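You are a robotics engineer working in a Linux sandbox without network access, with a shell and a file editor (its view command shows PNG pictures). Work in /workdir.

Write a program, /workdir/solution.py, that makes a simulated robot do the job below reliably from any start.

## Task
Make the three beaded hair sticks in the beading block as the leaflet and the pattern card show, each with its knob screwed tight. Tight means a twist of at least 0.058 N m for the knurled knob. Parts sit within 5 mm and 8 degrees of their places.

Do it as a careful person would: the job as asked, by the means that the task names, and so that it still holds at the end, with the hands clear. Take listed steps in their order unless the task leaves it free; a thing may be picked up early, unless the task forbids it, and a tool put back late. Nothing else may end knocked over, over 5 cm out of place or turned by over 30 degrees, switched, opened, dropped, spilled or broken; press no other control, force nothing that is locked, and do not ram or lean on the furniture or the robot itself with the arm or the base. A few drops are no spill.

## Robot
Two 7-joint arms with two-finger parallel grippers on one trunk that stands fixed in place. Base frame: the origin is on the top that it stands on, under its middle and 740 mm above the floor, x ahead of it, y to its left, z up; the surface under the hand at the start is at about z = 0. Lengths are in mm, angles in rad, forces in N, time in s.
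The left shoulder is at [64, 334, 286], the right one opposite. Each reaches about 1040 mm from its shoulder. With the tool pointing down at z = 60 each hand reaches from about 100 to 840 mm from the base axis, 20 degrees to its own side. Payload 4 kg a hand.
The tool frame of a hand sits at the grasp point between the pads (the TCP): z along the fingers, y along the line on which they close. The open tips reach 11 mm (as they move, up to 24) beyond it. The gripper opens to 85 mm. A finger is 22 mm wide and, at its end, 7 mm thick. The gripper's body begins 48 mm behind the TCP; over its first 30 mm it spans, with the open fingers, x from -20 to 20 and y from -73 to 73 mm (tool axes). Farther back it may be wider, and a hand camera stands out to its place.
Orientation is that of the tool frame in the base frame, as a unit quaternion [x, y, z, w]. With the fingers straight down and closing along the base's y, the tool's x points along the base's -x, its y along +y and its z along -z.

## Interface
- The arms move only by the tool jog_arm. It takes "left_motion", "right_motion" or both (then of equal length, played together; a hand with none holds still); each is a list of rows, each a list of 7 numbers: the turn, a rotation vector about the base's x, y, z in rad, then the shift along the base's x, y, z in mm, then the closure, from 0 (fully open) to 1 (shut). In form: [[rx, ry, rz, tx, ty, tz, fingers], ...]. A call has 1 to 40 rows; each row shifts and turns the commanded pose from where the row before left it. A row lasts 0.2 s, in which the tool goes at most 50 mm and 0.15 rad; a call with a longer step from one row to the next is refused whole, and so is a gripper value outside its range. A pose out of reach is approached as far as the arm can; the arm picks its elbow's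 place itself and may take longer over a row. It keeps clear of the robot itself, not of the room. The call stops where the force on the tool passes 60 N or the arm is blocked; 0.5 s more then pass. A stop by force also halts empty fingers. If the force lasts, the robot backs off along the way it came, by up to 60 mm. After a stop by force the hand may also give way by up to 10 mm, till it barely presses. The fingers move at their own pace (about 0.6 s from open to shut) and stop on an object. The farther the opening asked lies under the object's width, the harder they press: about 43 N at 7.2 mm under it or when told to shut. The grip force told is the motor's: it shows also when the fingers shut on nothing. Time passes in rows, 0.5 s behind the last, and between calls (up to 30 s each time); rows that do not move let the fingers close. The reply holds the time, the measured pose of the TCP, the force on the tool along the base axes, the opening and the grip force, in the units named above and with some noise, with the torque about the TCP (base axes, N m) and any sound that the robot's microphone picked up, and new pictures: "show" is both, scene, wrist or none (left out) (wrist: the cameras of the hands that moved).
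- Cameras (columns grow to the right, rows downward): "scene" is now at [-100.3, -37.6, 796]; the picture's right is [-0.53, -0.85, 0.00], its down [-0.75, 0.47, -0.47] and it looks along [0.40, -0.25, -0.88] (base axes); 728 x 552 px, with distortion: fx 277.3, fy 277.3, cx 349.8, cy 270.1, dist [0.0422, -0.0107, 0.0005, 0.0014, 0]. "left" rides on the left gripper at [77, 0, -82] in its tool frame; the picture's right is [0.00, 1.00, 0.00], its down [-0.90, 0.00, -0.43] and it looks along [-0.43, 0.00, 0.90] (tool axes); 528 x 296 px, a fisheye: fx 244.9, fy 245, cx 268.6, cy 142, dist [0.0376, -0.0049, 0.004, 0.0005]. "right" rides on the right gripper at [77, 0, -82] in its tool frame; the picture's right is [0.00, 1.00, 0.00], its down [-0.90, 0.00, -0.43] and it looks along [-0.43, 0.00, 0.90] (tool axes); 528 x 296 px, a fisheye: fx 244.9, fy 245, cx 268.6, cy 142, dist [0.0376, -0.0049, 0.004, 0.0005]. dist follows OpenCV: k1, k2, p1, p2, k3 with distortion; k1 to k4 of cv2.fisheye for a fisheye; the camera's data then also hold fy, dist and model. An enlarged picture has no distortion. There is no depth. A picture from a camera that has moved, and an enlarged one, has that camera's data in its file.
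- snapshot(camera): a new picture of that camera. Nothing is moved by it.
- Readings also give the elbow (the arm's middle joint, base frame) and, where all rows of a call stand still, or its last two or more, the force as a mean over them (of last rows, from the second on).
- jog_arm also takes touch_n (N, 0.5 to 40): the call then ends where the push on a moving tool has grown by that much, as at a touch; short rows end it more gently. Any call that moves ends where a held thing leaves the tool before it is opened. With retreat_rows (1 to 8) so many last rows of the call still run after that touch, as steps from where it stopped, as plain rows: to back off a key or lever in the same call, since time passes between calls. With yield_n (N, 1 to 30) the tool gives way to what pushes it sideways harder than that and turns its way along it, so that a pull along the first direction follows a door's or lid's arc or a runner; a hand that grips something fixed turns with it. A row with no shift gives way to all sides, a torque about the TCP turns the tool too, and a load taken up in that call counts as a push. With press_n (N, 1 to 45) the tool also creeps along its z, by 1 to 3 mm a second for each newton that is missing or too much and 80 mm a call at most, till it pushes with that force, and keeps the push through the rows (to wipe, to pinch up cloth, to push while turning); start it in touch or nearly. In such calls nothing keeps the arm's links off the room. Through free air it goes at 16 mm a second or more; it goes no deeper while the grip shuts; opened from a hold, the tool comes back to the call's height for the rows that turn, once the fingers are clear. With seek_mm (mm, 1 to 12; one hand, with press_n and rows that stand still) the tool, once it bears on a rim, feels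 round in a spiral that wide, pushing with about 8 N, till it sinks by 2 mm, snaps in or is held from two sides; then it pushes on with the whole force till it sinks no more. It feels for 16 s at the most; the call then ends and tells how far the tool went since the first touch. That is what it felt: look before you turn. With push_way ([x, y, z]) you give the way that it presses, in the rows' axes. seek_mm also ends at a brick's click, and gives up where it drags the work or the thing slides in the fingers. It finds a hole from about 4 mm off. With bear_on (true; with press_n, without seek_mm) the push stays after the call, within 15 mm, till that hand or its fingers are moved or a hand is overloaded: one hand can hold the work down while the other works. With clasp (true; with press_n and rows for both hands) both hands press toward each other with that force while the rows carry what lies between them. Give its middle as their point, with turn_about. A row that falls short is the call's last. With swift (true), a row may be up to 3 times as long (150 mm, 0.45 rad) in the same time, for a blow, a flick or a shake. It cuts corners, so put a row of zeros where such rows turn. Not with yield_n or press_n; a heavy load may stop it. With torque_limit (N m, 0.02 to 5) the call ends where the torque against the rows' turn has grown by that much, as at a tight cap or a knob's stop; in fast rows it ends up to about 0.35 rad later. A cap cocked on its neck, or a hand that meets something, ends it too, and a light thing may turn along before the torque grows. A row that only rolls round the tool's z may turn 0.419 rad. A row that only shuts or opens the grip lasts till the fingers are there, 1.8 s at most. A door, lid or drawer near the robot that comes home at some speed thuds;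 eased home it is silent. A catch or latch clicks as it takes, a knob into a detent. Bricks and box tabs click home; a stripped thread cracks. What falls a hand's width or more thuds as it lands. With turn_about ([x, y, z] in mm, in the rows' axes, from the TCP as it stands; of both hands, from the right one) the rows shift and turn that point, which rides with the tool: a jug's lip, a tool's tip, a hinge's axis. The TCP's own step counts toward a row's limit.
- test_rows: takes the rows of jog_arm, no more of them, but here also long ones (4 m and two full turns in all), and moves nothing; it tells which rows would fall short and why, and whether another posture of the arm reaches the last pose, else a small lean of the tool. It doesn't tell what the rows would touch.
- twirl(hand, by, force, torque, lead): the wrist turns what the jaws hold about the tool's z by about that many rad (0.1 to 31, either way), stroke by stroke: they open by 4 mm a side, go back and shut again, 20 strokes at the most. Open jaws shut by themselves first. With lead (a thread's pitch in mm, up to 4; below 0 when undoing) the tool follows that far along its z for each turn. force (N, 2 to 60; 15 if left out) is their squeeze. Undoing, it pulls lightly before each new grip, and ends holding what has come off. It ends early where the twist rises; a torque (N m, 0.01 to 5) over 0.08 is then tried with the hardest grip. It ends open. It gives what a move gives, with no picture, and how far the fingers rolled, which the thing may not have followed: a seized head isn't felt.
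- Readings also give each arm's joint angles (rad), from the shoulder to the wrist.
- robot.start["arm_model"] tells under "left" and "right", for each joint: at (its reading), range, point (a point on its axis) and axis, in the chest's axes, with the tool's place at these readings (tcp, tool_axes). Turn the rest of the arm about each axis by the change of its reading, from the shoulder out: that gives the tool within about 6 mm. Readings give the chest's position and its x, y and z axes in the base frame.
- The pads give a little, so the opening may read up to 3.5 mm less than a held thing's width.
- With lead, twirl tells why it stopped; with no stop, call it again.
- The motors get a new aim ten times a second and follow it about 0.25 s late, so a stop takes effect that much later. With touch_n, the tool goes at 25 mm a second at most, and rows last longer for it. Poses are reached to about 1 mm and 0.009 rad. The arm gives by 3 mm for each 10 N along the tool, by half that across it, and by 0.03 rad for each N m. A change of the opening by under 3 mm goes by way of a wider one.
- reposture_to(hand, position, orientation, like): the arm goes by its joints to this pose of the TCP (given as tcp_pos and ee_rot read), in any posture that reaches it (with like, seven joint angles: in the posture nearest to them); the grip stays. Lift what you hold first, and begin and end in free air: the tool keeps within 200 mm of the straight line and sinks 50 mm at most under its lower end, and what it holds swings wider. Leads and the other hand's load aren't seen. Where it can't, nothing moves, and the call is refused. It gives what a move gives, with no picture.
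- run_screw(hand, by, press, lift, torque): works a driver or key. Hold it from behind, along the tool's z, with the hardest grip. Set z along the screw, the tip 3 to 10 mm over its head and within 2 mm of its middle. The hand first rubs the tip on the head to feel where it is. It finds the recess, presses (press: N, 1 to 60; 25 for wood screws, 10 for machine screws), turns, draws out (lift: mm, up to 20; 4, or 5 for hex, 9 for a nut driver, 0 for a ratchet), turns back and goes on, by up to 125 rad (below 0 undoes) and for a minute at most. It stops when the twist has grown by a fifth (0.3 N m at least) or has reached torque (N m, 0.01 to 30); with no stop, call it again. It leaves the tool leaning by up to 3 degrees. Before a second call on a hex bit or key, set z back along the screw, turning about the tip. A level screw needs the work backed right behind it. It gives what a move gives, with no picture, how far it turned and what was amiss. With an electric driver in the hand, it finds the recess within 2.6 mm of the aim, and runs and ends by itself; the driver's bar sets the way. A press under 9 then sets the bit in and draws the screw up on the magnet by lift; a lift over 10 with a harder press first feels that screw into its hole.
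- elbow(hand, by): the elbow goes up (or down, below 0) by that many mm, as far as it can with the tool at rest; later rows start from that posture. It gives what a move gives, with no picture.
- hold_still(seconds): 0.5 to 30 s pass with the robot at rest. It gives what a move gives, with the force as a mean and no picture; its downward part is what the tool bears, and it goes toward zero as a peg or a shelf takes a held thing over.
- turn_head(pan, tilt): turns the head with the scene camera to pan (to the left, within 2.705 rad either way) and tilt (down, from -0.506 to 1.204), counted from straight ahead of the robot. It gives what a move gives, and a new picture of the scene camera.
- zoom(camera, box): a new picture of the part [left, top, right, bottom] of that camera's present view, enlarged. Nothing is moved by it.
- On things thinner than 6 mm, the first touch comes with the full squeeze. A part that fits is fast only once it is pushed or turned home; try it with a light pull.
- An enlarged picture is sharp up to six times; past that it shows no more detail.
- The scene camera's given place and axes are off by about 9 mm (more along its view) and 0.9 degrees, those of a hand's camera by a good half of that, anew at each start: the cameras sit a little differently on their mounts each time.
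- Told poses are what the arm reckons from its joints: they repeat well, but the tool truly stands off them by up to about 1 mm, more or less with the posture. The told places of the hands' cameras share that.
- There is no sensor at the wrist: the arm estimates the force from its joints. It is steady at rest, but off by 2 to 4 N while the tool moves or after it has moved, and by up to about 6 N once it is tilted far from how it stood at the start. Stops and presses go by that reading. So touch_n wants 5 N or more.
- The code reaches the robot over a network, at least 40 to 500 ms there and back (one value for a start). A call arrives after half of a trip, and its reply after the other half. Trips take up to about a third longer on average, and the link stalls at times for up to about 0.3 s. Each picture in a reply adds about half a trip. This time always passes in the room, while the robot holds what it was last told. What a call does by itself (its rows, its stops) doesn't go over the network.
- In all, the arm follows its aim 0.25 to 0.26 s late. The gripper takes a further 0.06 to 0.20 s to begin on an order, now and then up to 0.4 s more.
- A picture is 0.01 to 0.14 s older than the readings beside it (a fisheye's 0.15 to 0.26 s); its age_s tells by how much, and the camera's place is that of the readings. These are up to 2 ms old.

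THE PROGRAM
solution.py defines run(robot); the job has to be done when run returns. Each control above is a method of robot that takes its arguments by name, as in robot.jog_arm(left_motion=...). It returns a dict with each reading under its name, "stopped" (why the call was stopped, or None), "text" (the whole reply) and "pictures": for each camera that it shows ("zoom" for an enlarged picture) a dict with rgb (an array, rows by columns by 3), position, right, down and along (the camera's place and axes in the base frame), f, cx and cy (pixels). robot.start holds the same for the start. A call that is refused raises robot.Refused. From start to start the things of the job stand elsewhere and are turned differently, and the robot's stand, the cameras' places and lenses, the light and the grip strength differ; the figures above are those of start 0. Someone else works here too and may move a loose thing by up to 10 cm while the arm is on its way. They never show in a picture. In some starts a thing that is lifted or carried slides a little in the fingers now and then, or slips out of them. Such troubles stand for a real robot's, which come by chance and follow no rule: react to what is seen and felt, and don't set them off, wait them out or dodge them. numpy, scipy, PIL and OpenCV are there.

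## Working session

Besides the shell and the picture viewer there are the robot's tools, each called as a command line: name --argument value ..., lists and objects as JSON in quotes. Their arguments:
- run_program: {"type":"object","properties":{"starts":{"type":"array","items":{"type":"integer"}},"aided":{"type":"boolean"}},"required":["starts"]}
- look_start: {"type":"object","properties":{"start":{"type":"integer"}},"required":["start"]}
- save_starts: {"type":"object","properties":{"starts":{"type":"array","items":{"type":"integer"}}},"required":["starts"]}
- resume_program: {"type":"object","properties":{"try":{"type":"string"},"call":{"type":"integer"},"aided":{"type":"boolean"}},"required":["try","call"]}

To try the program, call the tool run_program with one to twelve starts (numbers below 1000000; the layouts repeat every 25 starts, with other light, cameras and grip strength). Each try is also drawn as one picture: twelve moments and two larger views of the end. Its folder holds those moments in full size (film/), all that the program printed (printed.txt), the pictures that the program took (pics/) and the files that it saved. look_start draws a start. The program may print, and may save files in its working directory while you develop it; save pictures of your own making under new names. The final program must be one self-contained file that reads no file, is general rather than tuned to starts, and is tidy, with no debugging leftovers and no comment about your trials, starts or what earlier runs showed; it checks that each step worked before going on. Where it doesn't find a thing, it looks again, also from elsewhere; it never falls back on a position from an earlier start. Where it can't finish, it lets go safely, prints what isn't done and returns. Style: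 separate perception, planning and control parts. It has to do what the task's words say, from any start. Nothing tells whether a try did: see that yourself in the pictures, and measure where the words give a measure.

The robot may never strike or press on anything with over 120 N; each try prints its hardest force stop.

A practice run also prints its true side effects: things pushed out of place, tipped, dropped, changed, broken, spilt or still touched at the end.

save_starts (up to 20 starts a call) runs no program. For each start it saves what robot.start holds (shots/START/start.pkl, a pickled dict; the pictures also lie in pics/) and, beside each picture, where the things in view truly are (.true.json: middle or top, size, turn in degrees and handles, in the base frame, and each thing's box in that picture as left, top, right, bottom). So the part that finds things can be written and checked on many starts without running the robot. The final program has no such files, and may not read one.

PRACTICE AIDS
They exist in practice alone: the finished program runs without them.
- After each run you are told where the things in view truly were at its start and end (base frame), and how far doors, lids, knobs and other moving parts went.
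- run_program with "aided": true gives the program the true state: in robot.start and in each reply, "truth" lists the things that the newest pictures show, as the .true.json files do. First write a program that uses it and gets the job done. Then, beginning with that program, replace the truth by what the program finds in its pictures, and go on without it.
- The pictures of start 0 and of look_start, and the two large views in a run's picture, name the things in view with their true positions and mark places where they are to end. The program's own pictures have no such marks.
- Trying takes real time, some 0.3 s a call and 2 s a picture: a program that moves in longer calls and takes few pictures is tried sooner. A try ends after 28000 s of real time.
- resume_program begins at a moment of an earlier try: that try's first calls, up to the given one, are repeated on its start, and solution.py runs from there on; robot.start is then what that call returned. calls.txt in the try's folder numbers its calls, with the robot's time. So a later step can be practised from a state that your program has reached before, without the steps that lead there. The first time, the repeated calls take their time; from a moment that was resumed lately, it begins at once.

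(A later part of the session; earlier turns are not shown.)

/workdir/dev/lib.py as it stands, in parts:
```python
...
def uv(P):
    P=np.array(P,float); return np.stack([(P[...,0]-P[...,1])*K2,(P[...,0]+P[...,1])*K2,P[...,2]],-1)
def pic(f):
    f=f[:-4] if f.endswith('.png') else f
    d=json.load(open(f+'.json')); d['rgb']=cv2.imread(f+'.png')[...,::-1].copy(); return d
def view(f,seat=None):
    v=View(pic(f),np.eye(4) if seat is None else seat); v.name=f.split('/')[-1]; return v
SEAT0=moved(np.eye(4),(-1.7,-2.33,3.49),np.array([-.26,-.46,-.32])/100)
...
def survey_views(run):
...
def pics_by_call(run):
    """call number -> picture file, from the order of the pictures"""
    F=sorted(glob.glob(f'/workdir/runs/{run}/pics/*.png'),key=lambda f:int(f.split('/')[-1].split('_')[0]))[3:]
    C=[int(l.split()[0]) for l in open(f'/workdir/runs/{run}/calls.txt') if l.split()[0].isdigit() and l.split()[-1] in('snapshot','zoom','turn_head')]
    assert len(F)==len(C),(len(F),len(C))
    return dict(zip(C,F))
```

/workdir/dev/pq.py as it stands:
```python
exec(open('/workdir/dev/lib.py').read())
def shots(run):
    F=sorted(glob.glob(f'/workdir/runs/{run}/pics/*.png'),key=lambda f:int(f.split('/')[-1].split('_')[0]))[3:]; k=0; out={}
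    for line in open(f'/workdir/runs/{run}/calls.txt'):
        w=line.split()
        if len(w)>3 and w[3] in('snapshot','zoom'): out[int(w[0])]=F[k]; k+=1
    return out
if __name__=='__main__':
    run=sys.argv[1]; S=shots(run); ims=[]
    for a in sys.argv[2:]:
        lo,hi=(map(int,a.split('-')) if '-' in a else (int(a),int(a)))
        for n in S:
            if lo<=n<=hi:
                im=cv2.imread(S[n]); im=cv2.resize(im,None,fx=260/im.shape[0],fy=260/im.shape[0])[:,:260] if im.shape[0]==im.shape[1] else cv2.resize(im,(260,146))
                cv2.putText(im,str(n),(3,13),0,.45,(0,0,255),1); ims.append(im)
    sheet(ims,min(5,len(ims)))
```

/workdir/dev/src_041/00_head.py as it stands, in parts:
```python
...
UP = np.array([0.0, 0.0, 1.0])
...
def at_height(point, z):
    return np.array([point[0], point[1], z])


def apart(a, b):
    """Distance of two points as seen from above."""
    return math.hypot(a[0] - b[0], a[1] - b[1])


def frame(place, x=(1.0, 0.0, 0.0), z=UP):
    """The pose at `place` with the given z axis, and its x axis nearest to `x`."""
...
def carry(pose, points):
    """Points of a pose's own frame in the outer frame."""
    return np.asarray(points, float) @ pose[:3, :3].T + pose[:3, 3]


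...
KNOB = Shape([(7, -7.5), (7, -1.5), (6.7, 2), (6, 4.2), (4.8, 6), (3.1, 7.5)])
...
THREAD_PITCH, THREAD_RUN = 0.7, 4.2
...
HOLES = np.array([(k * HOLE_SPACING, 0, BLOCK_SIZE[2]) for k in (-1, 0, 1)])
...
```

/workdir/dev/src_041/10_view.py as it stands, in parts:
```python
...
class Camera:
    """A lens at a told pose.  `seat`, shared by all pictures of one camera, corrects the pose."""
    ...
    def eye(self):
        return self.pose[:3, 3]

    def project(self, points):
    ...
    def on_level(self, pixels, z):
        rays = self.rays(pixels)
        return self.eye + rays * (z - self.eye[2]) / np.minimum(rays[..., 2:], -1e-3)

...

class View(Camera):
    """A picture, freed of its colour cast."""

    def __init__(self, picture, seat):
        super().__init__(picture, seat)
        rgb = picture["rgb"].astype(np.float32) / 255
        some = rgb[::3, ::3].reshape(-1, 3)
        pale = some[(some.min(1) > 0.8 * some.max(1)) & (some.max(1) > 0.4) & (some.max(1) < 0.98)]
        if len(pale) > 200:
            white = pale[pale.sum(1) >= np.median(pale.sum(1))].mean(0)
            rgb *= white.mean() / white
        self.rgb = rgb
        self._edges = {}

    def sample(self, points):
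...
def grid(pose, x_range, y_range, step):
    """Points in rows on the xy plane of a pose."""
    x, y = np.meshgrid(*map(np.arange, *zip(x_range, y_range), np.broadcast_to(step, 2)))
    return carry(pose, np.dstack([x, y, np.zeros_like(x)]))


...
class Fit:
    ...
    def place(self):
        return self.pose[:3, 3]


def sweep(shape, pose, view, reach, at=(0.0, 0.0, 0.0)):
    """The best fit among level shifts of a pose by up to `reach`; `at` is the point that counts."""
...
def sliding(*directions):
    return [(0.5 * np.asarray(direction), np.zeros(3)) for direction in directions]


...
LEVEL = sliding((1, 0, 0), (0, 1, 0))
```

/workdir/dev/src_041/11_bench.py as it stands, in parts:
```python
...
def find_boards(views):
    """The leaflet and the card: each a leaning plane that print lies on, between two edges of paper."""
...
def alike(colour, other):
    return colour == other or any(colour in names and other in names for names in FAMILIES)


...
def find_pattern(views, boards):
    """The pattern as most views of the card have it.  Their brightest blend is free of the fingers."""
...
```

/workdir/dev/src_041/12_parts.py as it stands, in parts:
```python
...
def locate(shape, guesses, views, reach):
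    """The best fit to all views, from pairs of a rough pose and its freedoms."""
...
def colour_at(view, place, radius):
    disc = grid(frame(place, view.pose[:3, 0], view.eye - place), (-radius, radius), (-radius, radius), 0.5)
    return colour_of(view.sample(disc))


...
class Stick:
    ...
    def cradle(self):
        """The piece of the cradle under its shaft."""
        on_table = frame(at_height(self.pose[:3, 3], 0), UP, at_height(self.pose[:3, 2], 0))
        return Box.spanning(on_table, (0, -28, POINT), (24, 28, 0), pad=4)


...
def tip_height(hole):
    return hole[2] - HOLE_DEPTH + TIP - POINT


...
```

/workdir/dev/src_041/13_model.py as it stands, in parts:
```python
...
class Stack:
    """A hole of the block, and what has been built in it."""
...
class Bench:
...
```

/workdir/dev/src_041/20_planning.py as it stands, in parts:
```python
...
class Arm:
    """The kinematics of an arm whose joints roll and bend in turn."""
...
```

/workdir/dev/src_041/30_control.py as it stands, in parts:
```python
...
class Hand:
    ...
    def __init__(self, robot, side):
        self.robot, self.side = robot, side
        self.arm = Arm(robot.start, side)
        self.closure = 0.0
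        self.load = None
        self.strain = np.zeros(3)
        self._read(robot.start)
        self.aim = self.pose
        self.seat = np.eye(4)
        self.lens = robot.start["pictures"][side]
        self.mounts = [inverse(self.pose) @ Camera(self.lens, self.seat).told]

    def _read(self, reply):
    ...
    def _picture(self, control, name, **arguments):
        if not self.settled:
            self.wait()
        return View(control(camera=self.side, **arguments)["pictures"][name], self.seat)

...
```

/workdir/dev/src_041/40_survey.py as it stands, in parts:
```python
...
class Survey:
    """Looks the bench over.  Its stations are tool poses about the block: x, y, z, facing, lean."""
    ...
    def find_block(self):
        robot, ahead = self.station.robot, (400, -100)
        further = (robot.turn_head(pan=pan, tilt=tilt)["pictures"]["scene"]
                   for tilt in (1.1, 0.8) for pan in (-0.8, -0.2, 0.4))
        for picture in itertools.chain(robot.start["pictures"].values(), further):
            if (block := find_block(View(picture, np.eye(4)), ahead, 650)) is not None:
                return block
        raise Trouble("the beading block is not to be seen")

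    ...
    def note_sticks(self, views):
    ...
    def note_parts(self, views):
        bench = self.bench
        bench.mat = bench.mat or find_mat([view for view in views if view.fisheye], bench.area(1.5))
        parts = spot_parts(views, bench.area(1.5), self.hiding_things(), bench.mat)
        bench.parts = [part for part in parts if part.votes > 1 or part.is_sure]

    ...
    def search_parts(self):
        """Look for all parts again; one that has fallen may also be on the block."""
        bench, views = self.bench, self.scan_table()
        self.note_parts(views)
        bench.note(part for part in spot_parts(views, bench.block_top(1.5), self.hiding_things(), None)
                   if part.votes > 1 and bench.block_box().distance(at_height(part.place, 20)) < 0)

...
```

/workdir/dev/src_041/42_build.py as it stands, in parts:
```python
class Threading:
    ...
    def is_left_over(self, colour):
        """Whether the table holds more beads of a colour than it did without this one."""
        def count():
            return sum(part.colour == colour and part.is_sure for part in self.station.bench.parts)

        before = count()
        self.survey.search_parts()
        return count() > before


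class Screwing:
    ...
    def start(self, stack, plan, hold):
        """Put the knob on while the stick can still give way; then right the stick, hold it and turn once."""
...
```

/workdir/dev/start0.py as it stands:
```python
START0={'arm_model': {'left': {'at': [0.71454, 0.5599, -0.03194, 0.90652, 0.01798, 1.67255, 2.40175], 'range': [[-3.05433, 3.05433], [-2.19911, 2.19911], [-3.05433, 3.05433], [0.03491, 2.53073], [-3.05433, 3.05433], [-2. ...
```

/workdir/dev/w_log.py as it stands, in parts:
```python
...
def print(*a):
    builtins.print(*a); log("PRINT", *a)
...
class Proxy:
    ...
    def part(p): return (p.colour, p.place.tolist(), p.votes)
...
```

```bash
cd /workdir; python - <<'P'
import cv2,numpy as np
ims=[]
for s in (50,57,59,89,13,15,20,21,22,23,24):
    import glob
    F=sorted(glob.glob(f'runs/041_start{s}/film/*'))
    im=cv2.imread(f'runs/041_start{s}/film.png')[600:,640:]
    cv2.putText(im,str(s),(5,18),0,.7,(0,0,255),2); ims.append(im)
print(F)
ims.append(ims[0]*0)
cv2.imwrite('dev/m.png',np.vstack([np.hstack(ims[k:k+3]) for k in range(0,12,3)]))
P
cat > dev/t_cast.py <<'P'
exec(open('/workdir/dev/lib.py').read())
def geo(p):
    c=Camera(p,np.eye(4)); pts=grid(frame(at_height(c.eye,0)),(-200,200),(-200,200),8)
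    rgb=cv2.remap(p['rgb'],c.project(pts).astype(np.float32),None,cv2.INTER_LINEAR).reshape(-1,3)/255
    rgb=rgb[(rgb.max(1)<.98)&(rgb.max(1)>.2)]
    w=np.median(rgb[rgb.min(1)>=np.percentile(rgb.min(1),60)],0); return w/w.mean()
def plain(p):
    rgb=p['rgb'][::3,::3].reshape(-1,3)/255; rgb=rgb[(rgb.max(1)<.98)]
    w=np.median(rgb[rgb.min(1)>=np.percentile(rgb.min(1),80)],0); return w/w.mean()
for run in sorted(glob.glob('/workdir/runs/041_*')+glob.glob('/workdir/runs/03[567]_*')):
    F=sorted(glob.glob(run+'/pics/*.png'),key=lambda f:int(f.split('/')[-1].split('_')[0])); out=run.split('/')[-1].ljust(12)
    for side in('right','left'):
        L=[f for f in F if f.endswith(side+'.png')]
        if len(L)<5: continue
        p=pic(L[0]); ref=np.mean([geo(pic(f)) for f in (L[4:8] if side=='right' else L[1:3])],0)
        out+=f' | {side[0]} ref {ref} sat {1-ref.min()/ref.max():.2f} geo {np.abs(geo(p)/ref-1).max():.2f} plain {np.abs(plain(p)/ref-1).max():.2f}'
    print(out)
P
python dev/t_cast.py
```

```text
['runs/041_start24/film/00_0s.png', 'runs/041_start24/film/01_56s.png', 'runs/041_start24/film/02_91s.png', 'runs/041_start24/film/03_170s.png', 'runs/041_start24/film/04_266s.png', 'runs/041_start24/film/05_377s.png', 'runs/041_start24/film/06_577s.png', 'runs/041_start24/film/07_750s.png', 'runs/041_start24/film/08_926s.png', 'runs/041_start24/film/09_1149s.png', 'runs/041_start24/film/10_1347s.png', 'runs/041_start24/film/11_1659s.png']
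035_start28  | r ref [1.03 1.02 0.95] sat 0.07 geo 0.00 plain 0.01 | l ref [1.02 1.03 0.95] sat 0.08 geo 0.02 plain 0.01
035_start29  | r ref [1.01 1.03 0.96] sat 0.06 geo 0.00 plain 0.00 | l ref [1.01 1.02 0.97] sat 0.05 geo 0.01 plain 0.00
035_start30  | r ref [1.08 1.   0.92] sat 0.15 geo 0.01 plain 0.01 | l ref [1.03 1.02 0.95] sat 0.07 geo 0.02 plain 0.01
035_start31  | r ref [1.05 1.01 0.94] sat 0.10 geo 0.00 plain 0.01 | l ref [1.03 1.02 0.95] sat 0.07 geo 0.00 plain 0.03
037_start18  | r ref [0.98 1.03 0.99] sat 0.05 geo 0.00 plain 0.01 | l ref [0.96 1.03 1.01] sat 0.06 geo 0.01 plain 0.04
037_start19  | r ref [1.04 1.02 0.94] sat 0.10 geo 0.01 plain 0.00 | l ref [1.04 1.02 0.94] sat 0.10 geo 0.02 plain 0.01
037_start26  | r ref [1.04 1.02 0.93] sat 0.11 geo 0.00 plain 0.00 | l ref [1.04 1.01 0.95] sat 0.08 geo 0.03 plain 0.04
037_start27  | r ref [1.05 1.02 0.93] sat 0.12 geo 0.00 plain 0.00 | l ref [0.99 1.02 0.99] sat 0.04 geo 0.12 plain 0.05
037_start29  | r ref [1.01 1.03 0.96] sat 0.06 geo 0.00 plain 0.00 | l ref [1.01 1.02 0.97] sat 0.06 geo 0.01 plain 0.00
037_start35  | r ref [1.01 1.   0.98] sat 0.03 geo 0.00 plain 0.01 | l ref [1.04 1.   0.95] sat 0.09 geo 0.01 plain 0.04
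037_start42  | r ref [1.05 1.02 0.93] sat 0.12 geo 0.01 plain 0.01 | l ref [1.05 1.02 0.94] sat 0.11 geo 0.04 plain 0.02
037_start64  | r ref [1.02 1.01 0.97] sat 0.05 geo 0.00 plain 0.01 | l ref [1.06 1.   0.94] sat 0.11 geo 0.01 plain 0.02
041_start13  | r ref [1.01 1.02 0.97] sat 0.04 geo 0.00 plain 0.00 | l ref [0.96 1.02 1.02] sat 0.05 geo 0.01 plain 0.01
041_start15  | r ref [0.99 1.02 1.  ] sat 0.03 geo 0.00 plain 0.00 | l ref [0.99 1.02 0.99] sat 0.04 geo 0.01 plain 0.02
041_start20  | r ref [1.03 1.01 0.96] sat 0.06 geo 0.00 plain 0.00 | l ref [1.01 1.01 0.98] sat 0.04 geo 0.02 plain 0.03
041_start21  | r ref [1.03 1.03 0.95] sat 0.08 geo 0.01 plain 0.01 | l ref [1.05 1.02 0.93] sat 0.12 geo 0.02 plain 0.05
041_start22  | r ref [1.03 1.01 0.96] sat 0.06 geo 0.00 plain 0.00 | l ref [0.98 1.02 1.  ] sat 0.03 geo 0.01 plain 0.01
041_start23  | r ref [1.   1.02 0.98] sat 0.04 geo 0.00 plain 0.00 | l ref [1.04 1.01 0.95] sat 0.08 geo 0.02 plain 0.02
041_start24  | r ref [1.03 1.02 0.95] sat 0.08 geo 0.12 plain 0.01 | l ref [1.03 1.02 0.95] sat 0.08 geo 0.00 plain 0.04
041_start50  | r ref [1.01 1.01 0.98] sat 0.03 geo 0.17 plain 0.01 | l ref [0.98 1.   1.01] sat 0.03 geo 0.01 plain 0.01
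041_start52  | r ref [1.12 0.99 0.88] sat 0.22 geo 0.00 plain 0.01 | l ref [1.05 1.02 0.93] sat 0.11 geo 0.06 plain 0.01
041_start57  | r ref [1.05 1.02 0.93] sat 0.11 geo 0.00 plain 0.01 | l ref [1.03 1.02 0.95] sat 0.07 geo 0.02 plain 0.01
041_start59  | r ref [1.05 1.03 0.92] sat 0.13 geo 0.00 plain 0.01 | l ref [1.07 1.03 0.9 ] sat 0.16 geo 0.01 plain 0.03
041_start89  | r ref [1.02 1.02 0.96] sat 0.06 geo 0.01 plain 0.00 | l ref [1.03 1.03 0.94] sat 0.09 geo 0.11 plain 0.04
```

View /workdir/dev/m.png

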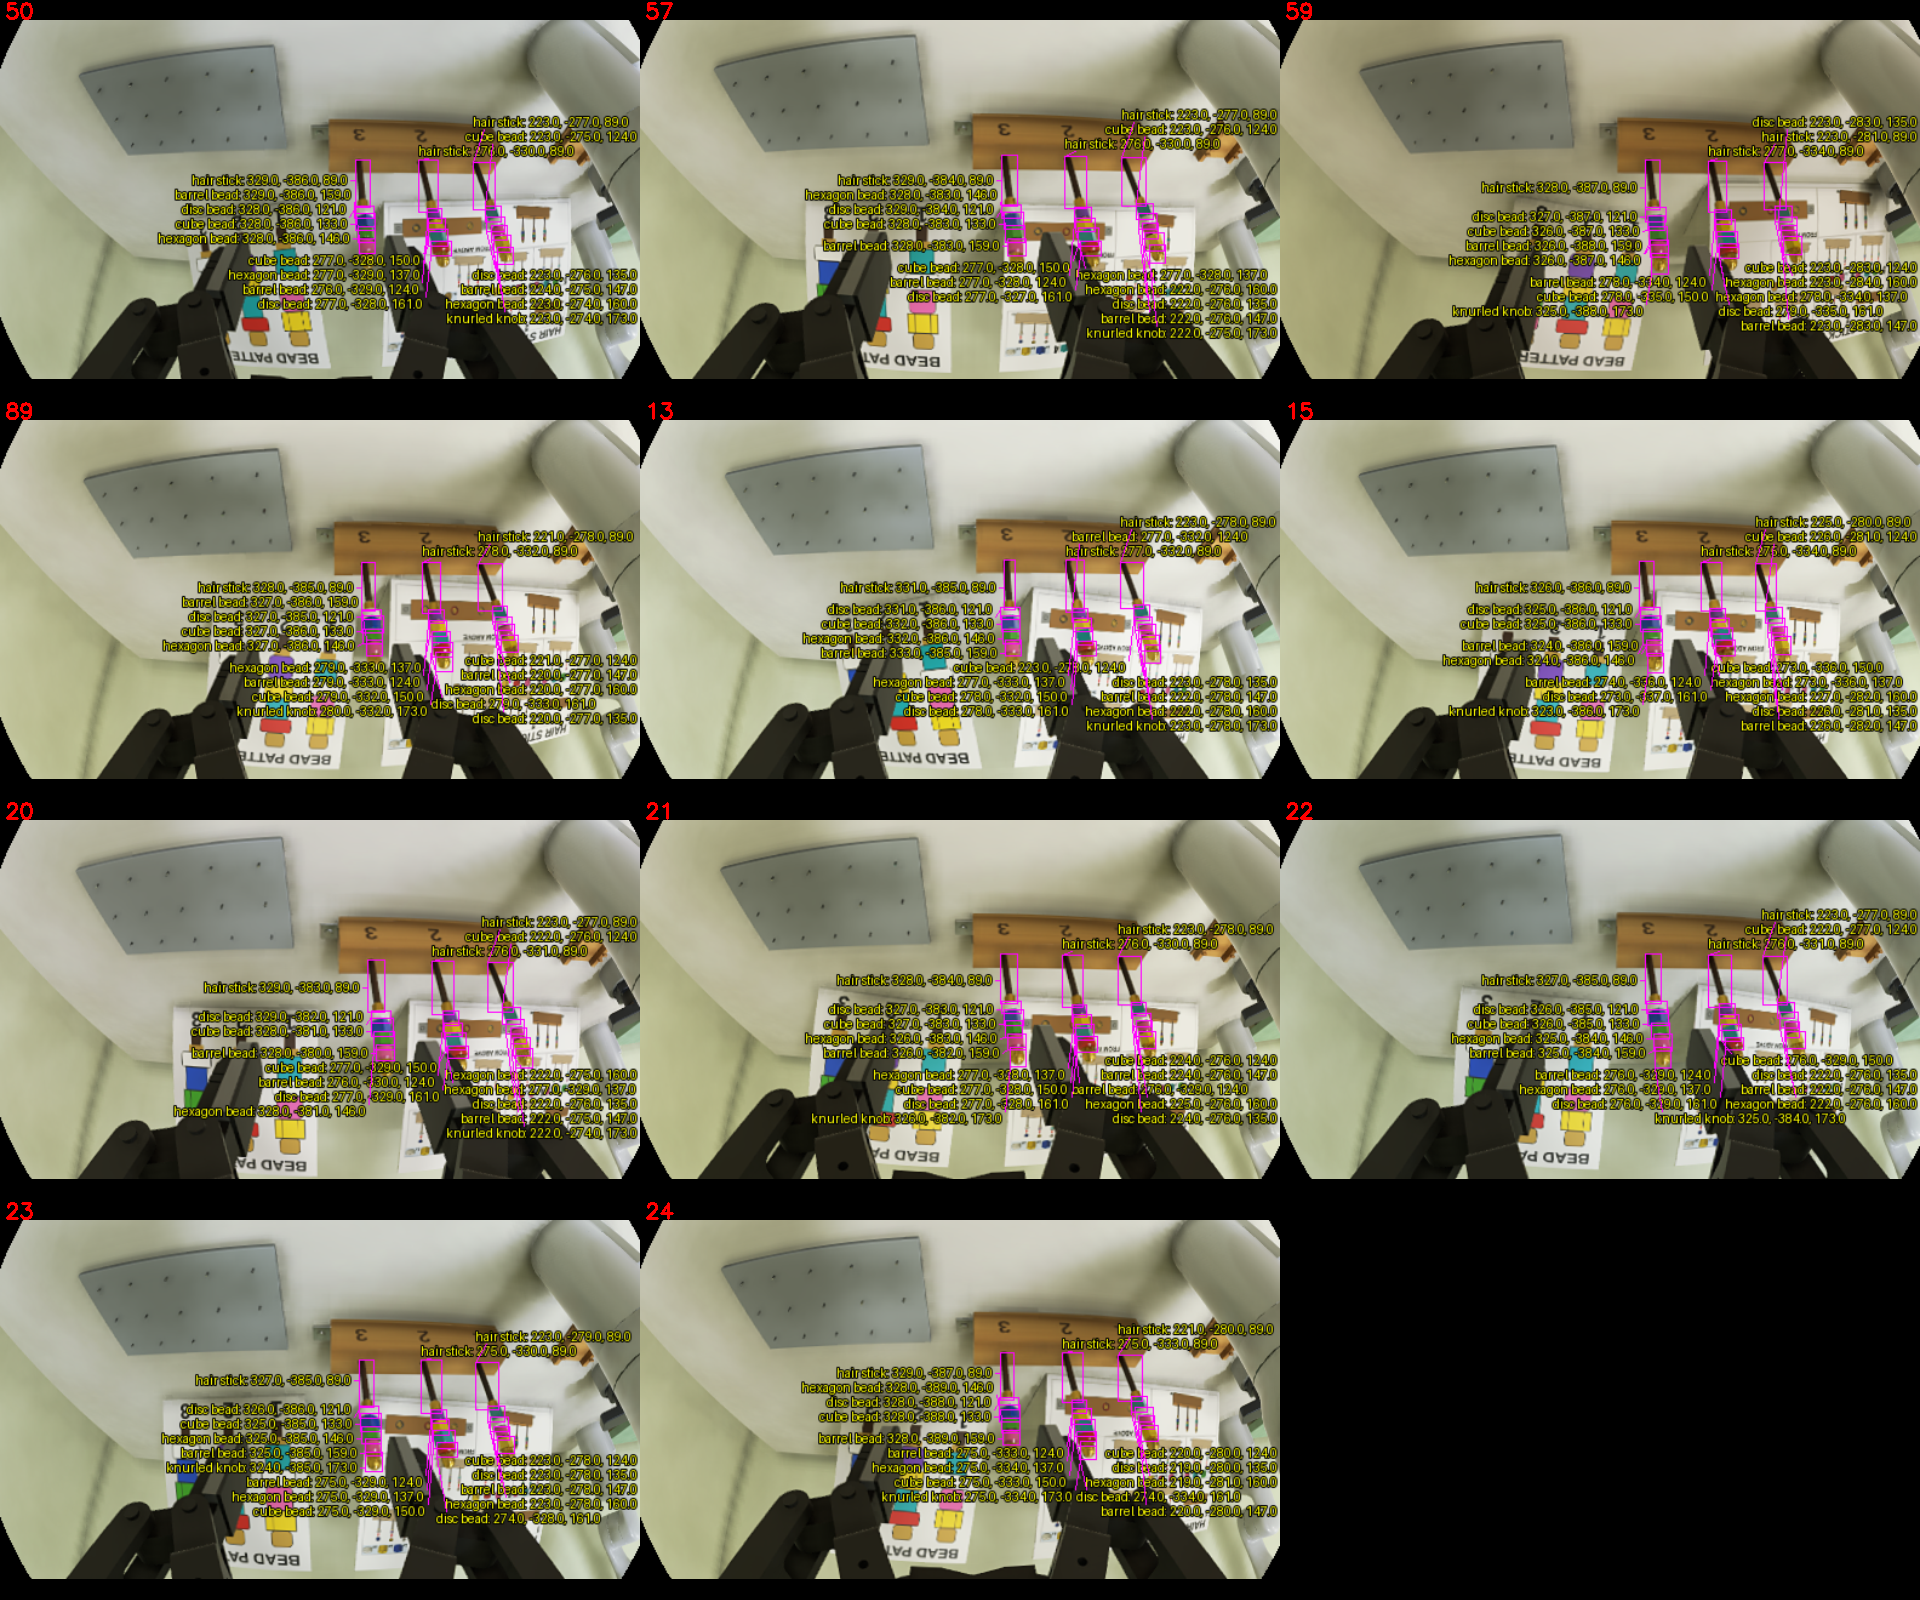

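```bash
cd /workdir; python - <<'P'
def rep(p,a,b):
    s=open(p).read(); assert s.count(a)==1,(p,a); open(p,'w').write(s.replace(a,b))
rep('dev/src/10_view.py','''class View(Camera):
    """A picture, freed of its colour cast."""

    def __init__(self, picture, seat):
        super().__init__(picture, seat)
        rgb = picture["rgb"].astype(np.float32) / 255
''','''def colour_cast(picture):
    """The tint that a camera gives to white, from the palest fifth of a wide picture."""
    pixels = picture["rgb"][::3, ::3].reshape(-1, 3).astype(np.float32)
    paleness = pixels.min(1) * (pixels.max(1) < 250)
    white = np.median(pixels[paleness >= np.percentile(paleness, 80)], axis=0) + 1
    return white / white.mean()


class View(Camera):
    """A picture, freed first of its camera's colour cast and then of the tint of the light at that place."""

    def __init__(self, picture, seat, cast):
        super().__init__(picture, seat)
        rgb = picture["rgb"].astype(np.float32) / 255 / cast
''')
rep('dev/src/30_control.py','''        self.lens = robot.start["pictures"][side]
''','''        self.lens = robot.start["pictures"][side]
        self.cast = colour_cast(self.lens)
''')
rep('dev/src/30_control.py','["pictures"][name], self.seat)','["pictures"][name], self.seat, self.cast)')
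rep('dev/src/40_survey.py','View(picture, np.eye(4))','View(picture, np.eye(4), colour_cast(picture))')
rep('dev/src/42_build.py','''        """Whether the table holds more beads of a colour than it did without this one."""
        def count():
            return sum(part.colour == colour and part.is_sure for part in self.station.bench.parts)

        before = count()
        self.survey.search_parts()
        return count() > before
''','''        """Whether the table holds more parts of such a colour than are known of, and than are still needed."""
        def count():
            return sum(alike(part.colour, colour) and part.is_sure for part in bench.parts)

        bench = self.station.bench
        needed = [other for stack in bench.stacks for other in (*stack.wanted[stack.beads:], "brass")]
        expected = max(count(), sum(alike(other, colour) for other in needed))
        self.survey.search_parts()
        return count() > expected
''')
s=open('dev/lib.py').read()
s=s.replace('''    v=View(pic(f),np.eye(4) if seat is None else seat); v.name''','''    v=View(pic(f),np.eye(4) if seat is None else seat,*([cast_for(f)] if 'colour_cast' in globals() else [])); v.name''')
s=s.replace('def view(f,seat=None):','''_casts={}
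def cast_for(f):
    d=os.path.dirname(f)
    if d not in _casts:
        F=sorted(glob.glob(d+'/*.png'),key=lambda f:int(f.split('/')[-1].split('_')[0])); first={}; side='right'; m={}
        for g in F:
            k=g[:-4].split('_')[-1]
            if k!='zoom': first.setdefault(k,colour_cast(pic(g)) if k not in first else None)
            m[g]=k
        _casts[d]=first,m
    first,m=_casts[d]; k=m[f if f.endswith('.png') else f+'.png']
    return first[ZOOM_SIDE if k=='zoom' else k]
ZOOM_SIDE='right'
def view(f,seat=None):''')
open('dev/lib.py','w').write(s)
P
python dev/t_52.py
cat > dev/t_gain.py <<'P'
exec(open('/workdir/dev/lib.py').read())
for run in sorted(glob.glob('/workdir/runs/041_*')):
    F=sorted(glob.glob(run+'/pics/*.png'),key=lambda f:int(f.split('/')[-1].split('_')[0])); d=[]
    for f in F[3:15]+F[45::2]:
        if f.endswith('left.png'): continue
        p=pic(f); a=View(p,np.eye(4),np.float32(1)).rgb; b=View(p,np.eye(4),cast_for(f)).rgb; assert b.dtype==np.float32
        g=b.mean((0,1))/a.mean((0,1)); d.append((np.abs(g-1).max(),f.split('/')[-1]))
    d.sort(); x=np.array([e[0] for e in d])
    blocks=[]
    for f in F[:3]:
        p=pic(f); r=[find_block(View(p,np.eye(4),c),(400,-100),650) for c in (np.float32(1),colour_cast(p))]
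        blocks.append(f[-8:-4]+' '+' '.join('-' if b is None else str(uv(b[:3,3])[:2].round()) for b in r))
    print(run[-7:],len(d),np.percentile(x,[50,90,99]),d[-1][1],round(d[-1][0],2),blocks,flush=True)
P
time python dev/t_gain.py
```

```text
215 q 0.44 white hsv [75.53, 0.01, 0.66] gain [0.86 0.97 1.22]
223 q 0.0 None hsv [0.0, 0.0, 0.0] gain [0.88 0.99 1.17]
245 q 0.26 white hsv [67.37, 0.05, 0.67] gain [0.88 0.99 1.17]
271 q 0.46 white hsv [72.51, 0.01, 0.67] gain [0.86 0.98 1.22]
279 q 0.45 white hsv [60.77, 0.02, 0.57] gain [0.85 0.97 1.24]
295 q 0.47 white hsv [58.79, 0.01, 0.65] gain [0.85 0.97 1.24]
303 q 0.45 white hsv [85.72, 0.01, 0.67] gain [0.86 0.98 1.22]
311 q 0.47 white hsv [230.07, 0.02, 0.7] gain [0.87 0.99 1.19]
316 q 0.35 white hsv [219.49, 0.02, 0.72] gain [0.87 0.98 1.2 ]
start13 49 [0.   0.01 0.03] 772_zoom.png 0.04 ['cene [427. -46.] [427. -46.]', 'left - -', 'ight - -']
start15 49 [0.   0.   0.01] 028_zoom.png 0.01 ['cene [427. -34.] [427. -34.]', 'left - -', 'ight - -']
start20 47 [0.   0.01 0.03] 609_zoom.png 0.03 ['cene [446. -27.] [446. -27.]', 'left - -', 'ight - -']
start21 49 [0.01 0.03 0.03] 244_zoom.png 0.03 ['cene [432. -46.] [432. -46.]', 'left - -', 'ight - -']
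start22 47 [0.   0.01 0.02] 608_zoom.png 0.02 ['cene [444. -51.] [444. -51.]', 'left - -', 'ight - -']
start23 48 [0.   0.01 0.01] 622_zoom.png 0.01 ['cene [441. -30.] [441. -30.]', 'left - -', 'ight - -']
start24 48 [0.01 0.01 0.03] 017_right.png 0.04 ['cene [430. -29.] [430. -29.]', 'left - -', 'ight [432. -56.] [432. -56.]']
start50 49 [0.   0.   0.01] 028_zoom.png 0.01 ['cene [426. -38.] [426. -38.]', 'left - -', 'ight [442. -51.] [442. -51.]']
start52 111 [0.04 0.07 0.23] 244_zoom.png 0.23 ['cene [421. -50.] [421. -50.]', 'left - -', 'ight - -']
start57 48 [0.01 0.03 0.05] 363_zoom.png 0.06 ['cene [435. -38.] [435. -38.]', 'left - -', 'ight - -']
start59 48 [0.01 0.04 0.06] 252_zoom.png 0.06 ['cene [431. -37.] [431. -37.]', 'left - -', 'ight - -']
start89 53 [0.   0.02 0.03] 705_zoom.png 0.04 ['cene [422. -42.] [422. -42.]', 'left - -', 'ight - -']
real	0m35.250s
user	0m33.516s
sys	0m1.489s
```

```bash
cd /workdir; sed -n 211,240p dev/src/11_bench.py; cat > dev/t_reg.py <<'P'
exec(open('/workdir/dev/lib.py').read())
_pic=pic; TINT=np.ones(3)
def pic(f):
    d=_pic(f); d['rgb']=np.clip(d['rgb']*TINT,0,255).astype(np.uint8); return d
_glob=glob.glob
def short(p): 
    F=_glob(p); return sorted(F,key=lambda f:int(f.split('/')[-1].split('_')[0]))[:34] if p.endswith('pics/*.png') else F
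glob.glob=short
WANT=[('teal','white','pink','yellow'),('purple','yellow','teal','red'),('white','blue','green','pink')]
from collections import Counter
def test(run,tint):
    global TINT; TINT=np.array(tint); _casts.clear()
    S=survey_views(run); b=Bench(S['block']); b.boards=find_boards(S['board']); pat=find_pattern(S['board'],b.boards)
    st=type('S',(),{})(); st.bench=b; st.left=type('H',(),{'arm':Arm(START0,'left')})(); st.right=type('H',(),{'arm':Arm(START0,'right')})()
    sv=Survey(st); b.stacks=[Stack(h,w) for h,w in zip(carry(b.block,HOLES),WANT)]
    sv.note_sticks(S['stick']+S['table']); b.cradle=[s.cradle() for s in b.sticks]; sv.note_parts(S['table'])
    want=Counter(c for w in WANT for c in w+('brass',)); got=Counter(p.colour for p in b.parts if p.is_sure)
    print(run,tint,uv(b.block[:3,3])[:2].round(1),'pattern',pat and [tuple(x) for x in pat]==WANT,'sticks',len(b.sticks),'missing',dict(want-got),'extra',dict(got-want),flush=True)
for a in sys.argv[1:]:
    s,*t=a.split(':'); test('041_start'+s,[float(x) for x in t] or [1,1,1])
P
(time python dev/t_reg.py 52 50 57 59 89 13 52:1:.95:.88 13:.8:.92:1) > /tmp/a.txt 2>&1 &
python dev/t_reg.py 15 20 21 22 23 24 20:.88:1:.88 22:1:.86:.98; wait; cat /tmp/a.txt
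```

```text
    complete = len(pattern) == 3 and all(len(beads) == BEADS_PER_STICK and None not in beads for beads in pattern)
    return tuple(pattern) if complete else None


def runs(values):
    for value, run in itertools.groupby(range(len(values)), key=values.__getitem__):
        yield value, list(run)


def find_pattern(views, boards):
    """The pattern as most views of the card have it.  Their brightest blend is free of the fingers."""
    readings = []
    for board in boards:
        points = grid(board.pose, (0, board.width), (0, BOARD_LENGTH), 1)
        pictures = np.array([view.sample(points) for view in views])
        blend = np.take_along_axis(pictures, pictures.max(3, keepdims=True).argmax(0)[None], 0)[0]
        readings += filter(None, map(read_pattern, [*pictures, blend]))
    return max(readings, key=readings.count, default=None)


# ---- The mat -------------------------------------------------------------------------

class Mat:
    """The pegged mat, from its frame on the table."""

    def __init__(self, pose):
        self.pose, self.half = pose, MAT_SIZE / 2
        self.box = Box.spanning(pose, (*-self.half, 0), (*self.half, MAT_HEIGHT), pad=0.3)
        ticks = (np.arange(PEG_SPACING / 2 - half, half, PEG_SPACING) for half in self.half)
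        self.pegs = [carry(pose, (x, y, MAT_HEIGHT + 2)) for x, y in itertools.product(*ticks)]
041_start15 [1, 1, 1] [429.6 -40.9] pattern True sticks 3 missing {} extra {}
041_start20 [1, 1, 1] [430.1 -40. ] pattern True sticks 3 missing {} extra {}
041_start21 [1, 1, 1] [429.3 -39.7] pattern True sticks 3 missing {} extra {}
041_start22 [1, 1, 1] [429.9 -40. ] pattern True sticks 3 missing {} extra {}
041_start23 [1, 1, 1] [429.5 -40. ] pattern True sticks 3 missing {} extra {}
041_start24 [1, 1, 1] [429.9 -39.7] pattern True sticks 3 missing {} extra {}
041_start20 [0.88, 1.0, 0.88] [430.1 -40. ] pattern True sticks 3 missing {} extra {}
041_start22 [1.0, 0.86, 0.98] [429.9 -40. ] pattern True sticks 3 missing {} extra {}
041_start52 [1, 1, 1] [429.7 -40.8] pattern True sticks 3 missing {} extra {}
041_start50 [1, 1, 1] [430.  -40.5] pattern True sticks 3 missing {} extra {}
041_start57 [1, 1, 1] [429.4 -39. ] pattern True sticks 3 missing {} extra {}
041_start59 [1, 1, 1] [430.  -39.9] pattern True sticks 3 missing {} extra {}
041_start89 [1, 1, 1] [429.9 -40. ] pattern True sticks 3 missing {} extra {}
041_start13 [1, 1, 1] [429.6 -40.2] pattern True sticks 3 missing {} extra {}
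041_start52 [1.0, 0.95, 0.88] [429.7 -40.8] pattern True sticks 4 missing {} extra {}
041_start13 [0.8, 0.92, 1.0] [429.6 -40.2] pattern True sticks 3 missing {} extra {}

real	2m0.809s
user	1m58.877s
sys	0m1.321s
```

```bash
cd /workdir; for s in 50 57 59 89 13 15 20 21 22 23 24; do echo -n "$s snapshots after call 120: "; awk '$1>140 && $4=="snapshot"{printf "%s ",$1}' runs/041_start$s/calls.txt; echo -n " | twirls: "; awk '$4=="twirl"{printf "%s ",$1}' runs/041_start$s/calls.txt; echo; done
```

```text
50 snapshots after call 120: 147  | twirls: 634 636 705 707 777 779 
57 snapshots after call 120: 148 500  | twirls: 582 584 655 657 726 728 
59 snapshots after call 120: 148  | twirls: 580 582 680 682 684 760 762 764 780 782 
89 snapshots after call 120: 147  | twirls: 587 589 694 696 698 700 702 704 706 708 724 726 728 730 746 748 750 752 819 821 947 949 951 953 955 957 973 975 
13 snapshots after call 120: 147  | twirls: 588 590 592 610 612 684 686 779 781 
15 snapshots after call 120: 147  | twirls: 619 621 698 700 702 704 788 790 
20 snapshots after call 120: 147  | twirls: 570 572 641 643 712 714 
21 snapshots after call 120: 147 282  | twirls: 600 602 676 678 751 753 
22 snapshots after call 120: 147  | twirls: 569 571 642 644 712 714 
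23 snapshots after call 120: 147  | twirls: 582 584 660 662 664 666 762 764 
24 snapshots after call 120: 147  | twirls: 597 599 718 720 722 724 726 728 730 732 734 736 751 753 755 830 832 
```

```bash
cd /workdir; python dev/pq.py 041_start89 640-994; sed -n 640,860p runs/041_start89/calls.txt | awk '{printf "%s:%s ",$1,substr($4,1,4)}'
```

```text
640:jog_ 641:jog_ 642:jog_ 643:jog_ 644:hold 645:zoom 646:jog_ 647:hold 648:zoom 649:jog_ 650:jog_ 651:jog_ 652:jog_ 653:jog_ 654:jog_ 655:jog_ 656:jog_ 657:jog_ 658:jog_ 659:jog_ 660:jog_ 661:jog_ 662:jog_ 663:jog_ 664:jog_ 665:jog_ 666:jog_ 667:jog_ 668:jog_ 669:jog_ 670:jog_ 671:jog_ 672:jog_ 673:jog_ 674:jog_ 675:jog_ 676:jog_ 677:jog_ 678:jog_ 679:jog_ 680:jog_ 681:jog_ 682:jog_ 683:jog_ 684:jog_ 685:jog_ 686:jog_ 687:jog_ 688:jog_ 689:jog_ 690:jog_ 691:jog_ 692:jog_ 693:jog_ 694:twir 695:jog_ 696:twir 697:jog_ 698:twir 699:jog_ 700:twir 701:jog_ 702:twir 703:jog_ 704:twir 705:jog_ 706:twir 707:jog_ 708:twir 709:jog_ 710:hold 711:jog_ 712:jog_ 713:jog_ 714:jog_ 715:jog_ 716:hold 717:zoom 718:jog_ 719:hold 720:zoom 721:jog_ 722:jog_ 723:jog_ 724:twir 725:jog_ 726:twir 727:jog_ 728:twir 729:jog_ 730:twir 731:jog_ 732:hold 733:jog_ 734:jog_ 735:jog_ 736:jog_ 737:jog_ 738:hold 739:zoom 740:jog_ 741:hold 742:zoom 743:jog_ 744:jog_ 745:jog_ 746:twir 747:jog_ 748:twir 749:jog_ 750:twir 751:jog_ 752:twir 753:jog_ 754:jog_ 755:jog_ 756:jog_ 757:jog_ 758:repo 759:jog_ 760:jog_ 761:repo 762:test 763:jog_ 764:jog_ 765:repo 766:test 767:jog_ 768:jog_ 769:jog_ 770:jog_ 771:hold 772:zoom 773:jog_ 774:hold 775:zoom 776:jog_ 777:jog_ 778:jog_ 779:jog_ 780:jog_ 781:jog_ 782:jog_ 783:jog_ 784:jog_ 785:jog_ 786:jog_ 787:jog_ 788:jog_ 789:jog_ 790:jog_ 791:jog_ 792:jog_ 793:jog_ 794:jog_ 795:jog_ 796:jog_ 797:jog_ 798:jog_ 799:jog_ 800:jog_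 801:jog_ 802:jog_ 803:jog_ 804:jog_ 805:jog_ 806:jog_ 807:jog_ 808:jog_ 809:jog_ 810:jog_ 811:jog_ 812:jog_ 813:jog_ 814:jog_ 815:jog_ 816:jog_ 817:jog_ 818:jog_ 819:twir 820:jog_ 821:twir 822:jog_ 823:jog_ 824:hold 825:zoom 826:jog_ 827:hold 828:zoom 829:jog_ 830:jog_ 831:jog_ 832:jog_ 833:repo 834:jog_ 835:jog_ 836:repo 837:jog_ 838:repo 839:test 840:jog_ 841:hold 842:zoom 843:test 844:jog_ 845:jog_ 846:hold 847:zoom 848:test 849:jog_ 850:jog_ 851:jog_ 852:jog_ 853:repo 854:repo 855:test 856:jog_ 857:jog_ 858:jog_ 859:repo 860:repo 
```

View /workdir/dev/m.png

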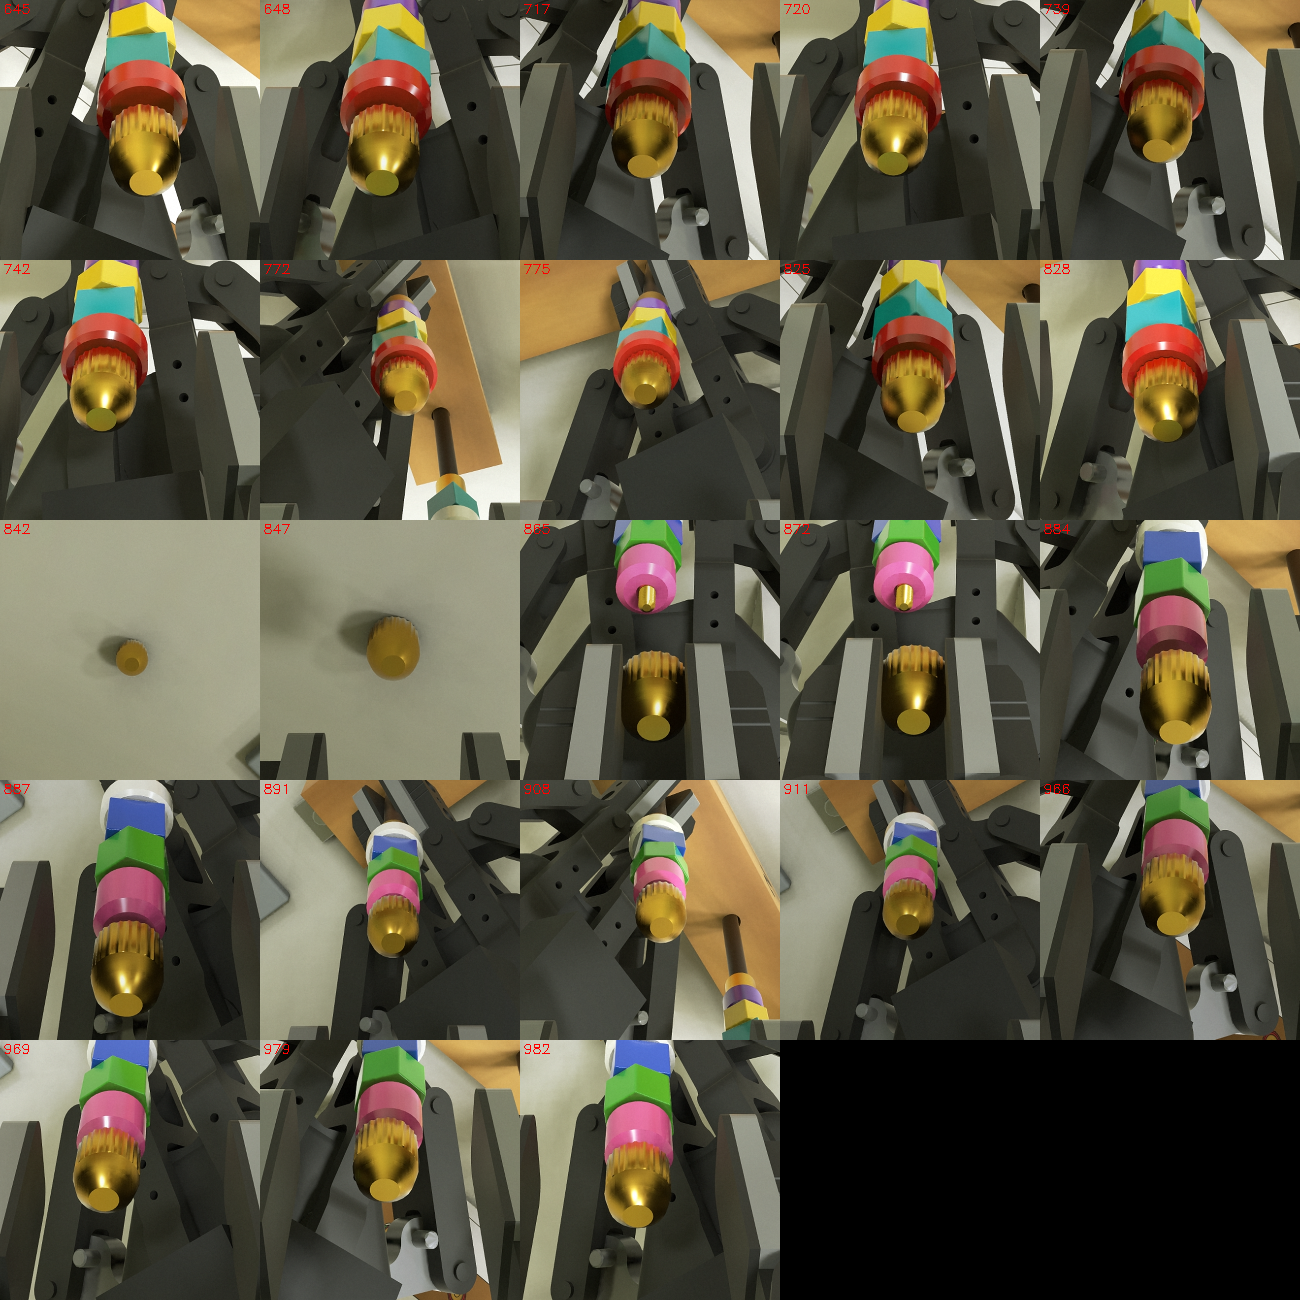

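```bash
cd /workdir; cat > dev/t_kn.py <<'P'
exec(open('/workdir/dev/lib.py').read())
_glob=glob.glob
HO=[np.array([222.7,-279.3,50]),np.array([275.8,-332.3,50]),np.array([328.8,-385.4,50])]
for s in sys.argv[1:]:
    run='041_start'+s; S=pics_by_call(run)
    glob.glob=lambda p: sorted(_glob(p),key=lambda f:int(f.split('/')[-1].split('_')[0]))[:23] if p.endswith('pics/*.png') else _glob(p)
    seat=survey_views(run)['seats']['right']; glob.glob=_glob; _casts.clear()
    out=[]
    for n in S:
        if n>450 and n+3 in S and S[n].endswith('zoom.png') and S[n+3].endswith('zoom.png'):
            V=[view(S[k],seat) for k in (n,n+3)]
            c=V[1].on_level(V[1].size/2,173); k=np.argmin([apart(c,h) for h in HO]); h=HO[k]
            if apart(c,h)>15: continue
            seat_z=tip_height(h)-56+(49,49,49)[k]
            guesses=[(frame(at_height(h, seat_z + KNOB.height / 2 + gap)), LEVEL + sliding(UP)) for gap in np.linspace(0, THREAD_RUN, 4)]
            fit=locate(KNOB,guesses,V,10)
            out.append(f'{n}:s{k+1} z{fit.place[2]:.1f} '+' '.join(f'{sweep(KNOB,fit.pose,v,1).quality:.2f}{str(colour_at(v,fit.place,6))[:2]}' for v in V))
    print(s,' | '.join(out),flush=True)
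P
python dev/t_kn.py 89 50 57 59 13 15 > /tmp/a.txt & python dev/t_kn.py 20 21 22 23 24; wait; cat /tmp/a.txt
```

```text
20 555:s1 z177.5 0.17br 0.53br | 576:s1 z176.4 0.57br 0.51br | 626:s2 z177.9 0.21br 0.46br | 647:s2 z174.1 0.12br 0.45br | 697:s3 z180.1 0.43br 0.53br | 718:s3 z174.6 0.55br 0.54br
21 585:s1 z176.9 0.24br 0.54br | 606:s1 z175.5 0.54br 0.49br | 661:s2 z179.4 0.49br 0.48br | 682:s2 z174.8 0.56br 0.43br | 736:s3 z178.1 0.21br 0.53br | 757:s3 z173.6 0.12br 0.50br
22 554:s1 z177.1 0.26br 0.52br | 575:s1 z174.7 0.58br 0.47br | 627:s2 z178.1 0.31br 0.44br | 648:s2 z176.6 0.58br 0.46br | 698:s3 z176.3 0.15br 0.50br | 718:s3 z174.8 0.46br 0.49br
23 567:s1 z179.6 0.56br 0.51br | 588:s1 z175.1 0.57br 0.56br | 645:s2 z176.3 0.30br 0.51br | 670:s2 z171.9 0.53br 0.48br | 747:s3 z178.1 0.12br 0.57br | 768:s3 z173.3 0.50br 0.49br
24 582:s1 z179.0 0.44br 0.54br | 603:s1 z173.8 0.58br 0.46br | 660:s2 z176.8 0.13br 0.49br | 745:s2 z172.7 0.19br 0.45br | 759:s2 z177.1 0.20br 0.42br | 815:s3 z178.1 0.28br 0.54br | 836:s3 z172.9 0.57br 0.51br
89 572:s1 z179.1 0.20br 0.56br | 593:s1 z177.0 0.52br 0.51br | 645:s2 z178.7 0.10br 0.55br | 717:s2 z175.9 0.16br 0.52br | 739:s2 z176.7 0.44br 0.45br | 772:s2 z174.2 0.44br 0.47br | 825:s2 z177.8 0.45br 0.42br | 884:s3 z175.1 0.29pi 0.35pi | 908:s3 z178.1 0.44br 0.58br | 966:s3 z176.5 0.40br 0.43br | 979:s3 z173.6 0.10br 0.52br
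50 620:s1 z176.5 0.18br 0.57br | 640:s1 z174.6 0.58br 0.53br | 691:s2 z176.5 0.20br 0.52br | 711:s2 z176.4 0.57br 0.46br | 762:s3 z177.0 0.09br 0.58br | 783:s3 z176.0 0.48br 0.52br
57 567:s1 z177.4 0.20br 0.52br | 588:s1 z176.1 0.59br 0.48br | 640:s2 z177.3 0.19br 0.47br | 661:s2 z176.5 0.50br 0.45br | 712:s3 z178.6 0.16br 0.55br | 732:s3 z176.1 0.49br 0.48br
59 565:s1 z176.8 0.19br 0.59br | 586:s1 z176.0 0.51br 0.54br | 665:s2 z178.1 0.48br 0.43br | 688:s2 z174.2 0.57br 0.49br | 745:s3 z176.7 0.19br 0.57br | 773:s3 z174.0 0.35br 0.45br | 786:s3 z172.4 0.55br 0.48br
13 574:s1 z176.8 0.03ye 0.53br | 603:s1 z175.4 0.34br 0.52br | 616:s1 z177.7 0.61br 0.53br | 669:s2 z176.7 0.22br 0.51br | 690:s2 z177.5 0.16br 0.46br | 765:s3 z179.2 0.10br 0.59br | 785:s3 z176.4 0.46br 0.52br
15 604:s1 z178.0 0.51br 0.49br | 625:s1 z172.5 0.56br 0.51br | 684:s2 z174.6 0.26br 0.49br | 708:s2 z172.5 0.47br 0.46br | 773:s3 z174.7 0.22br 0.54br | 794:s3 z171.8 0.47br 0.53br
```

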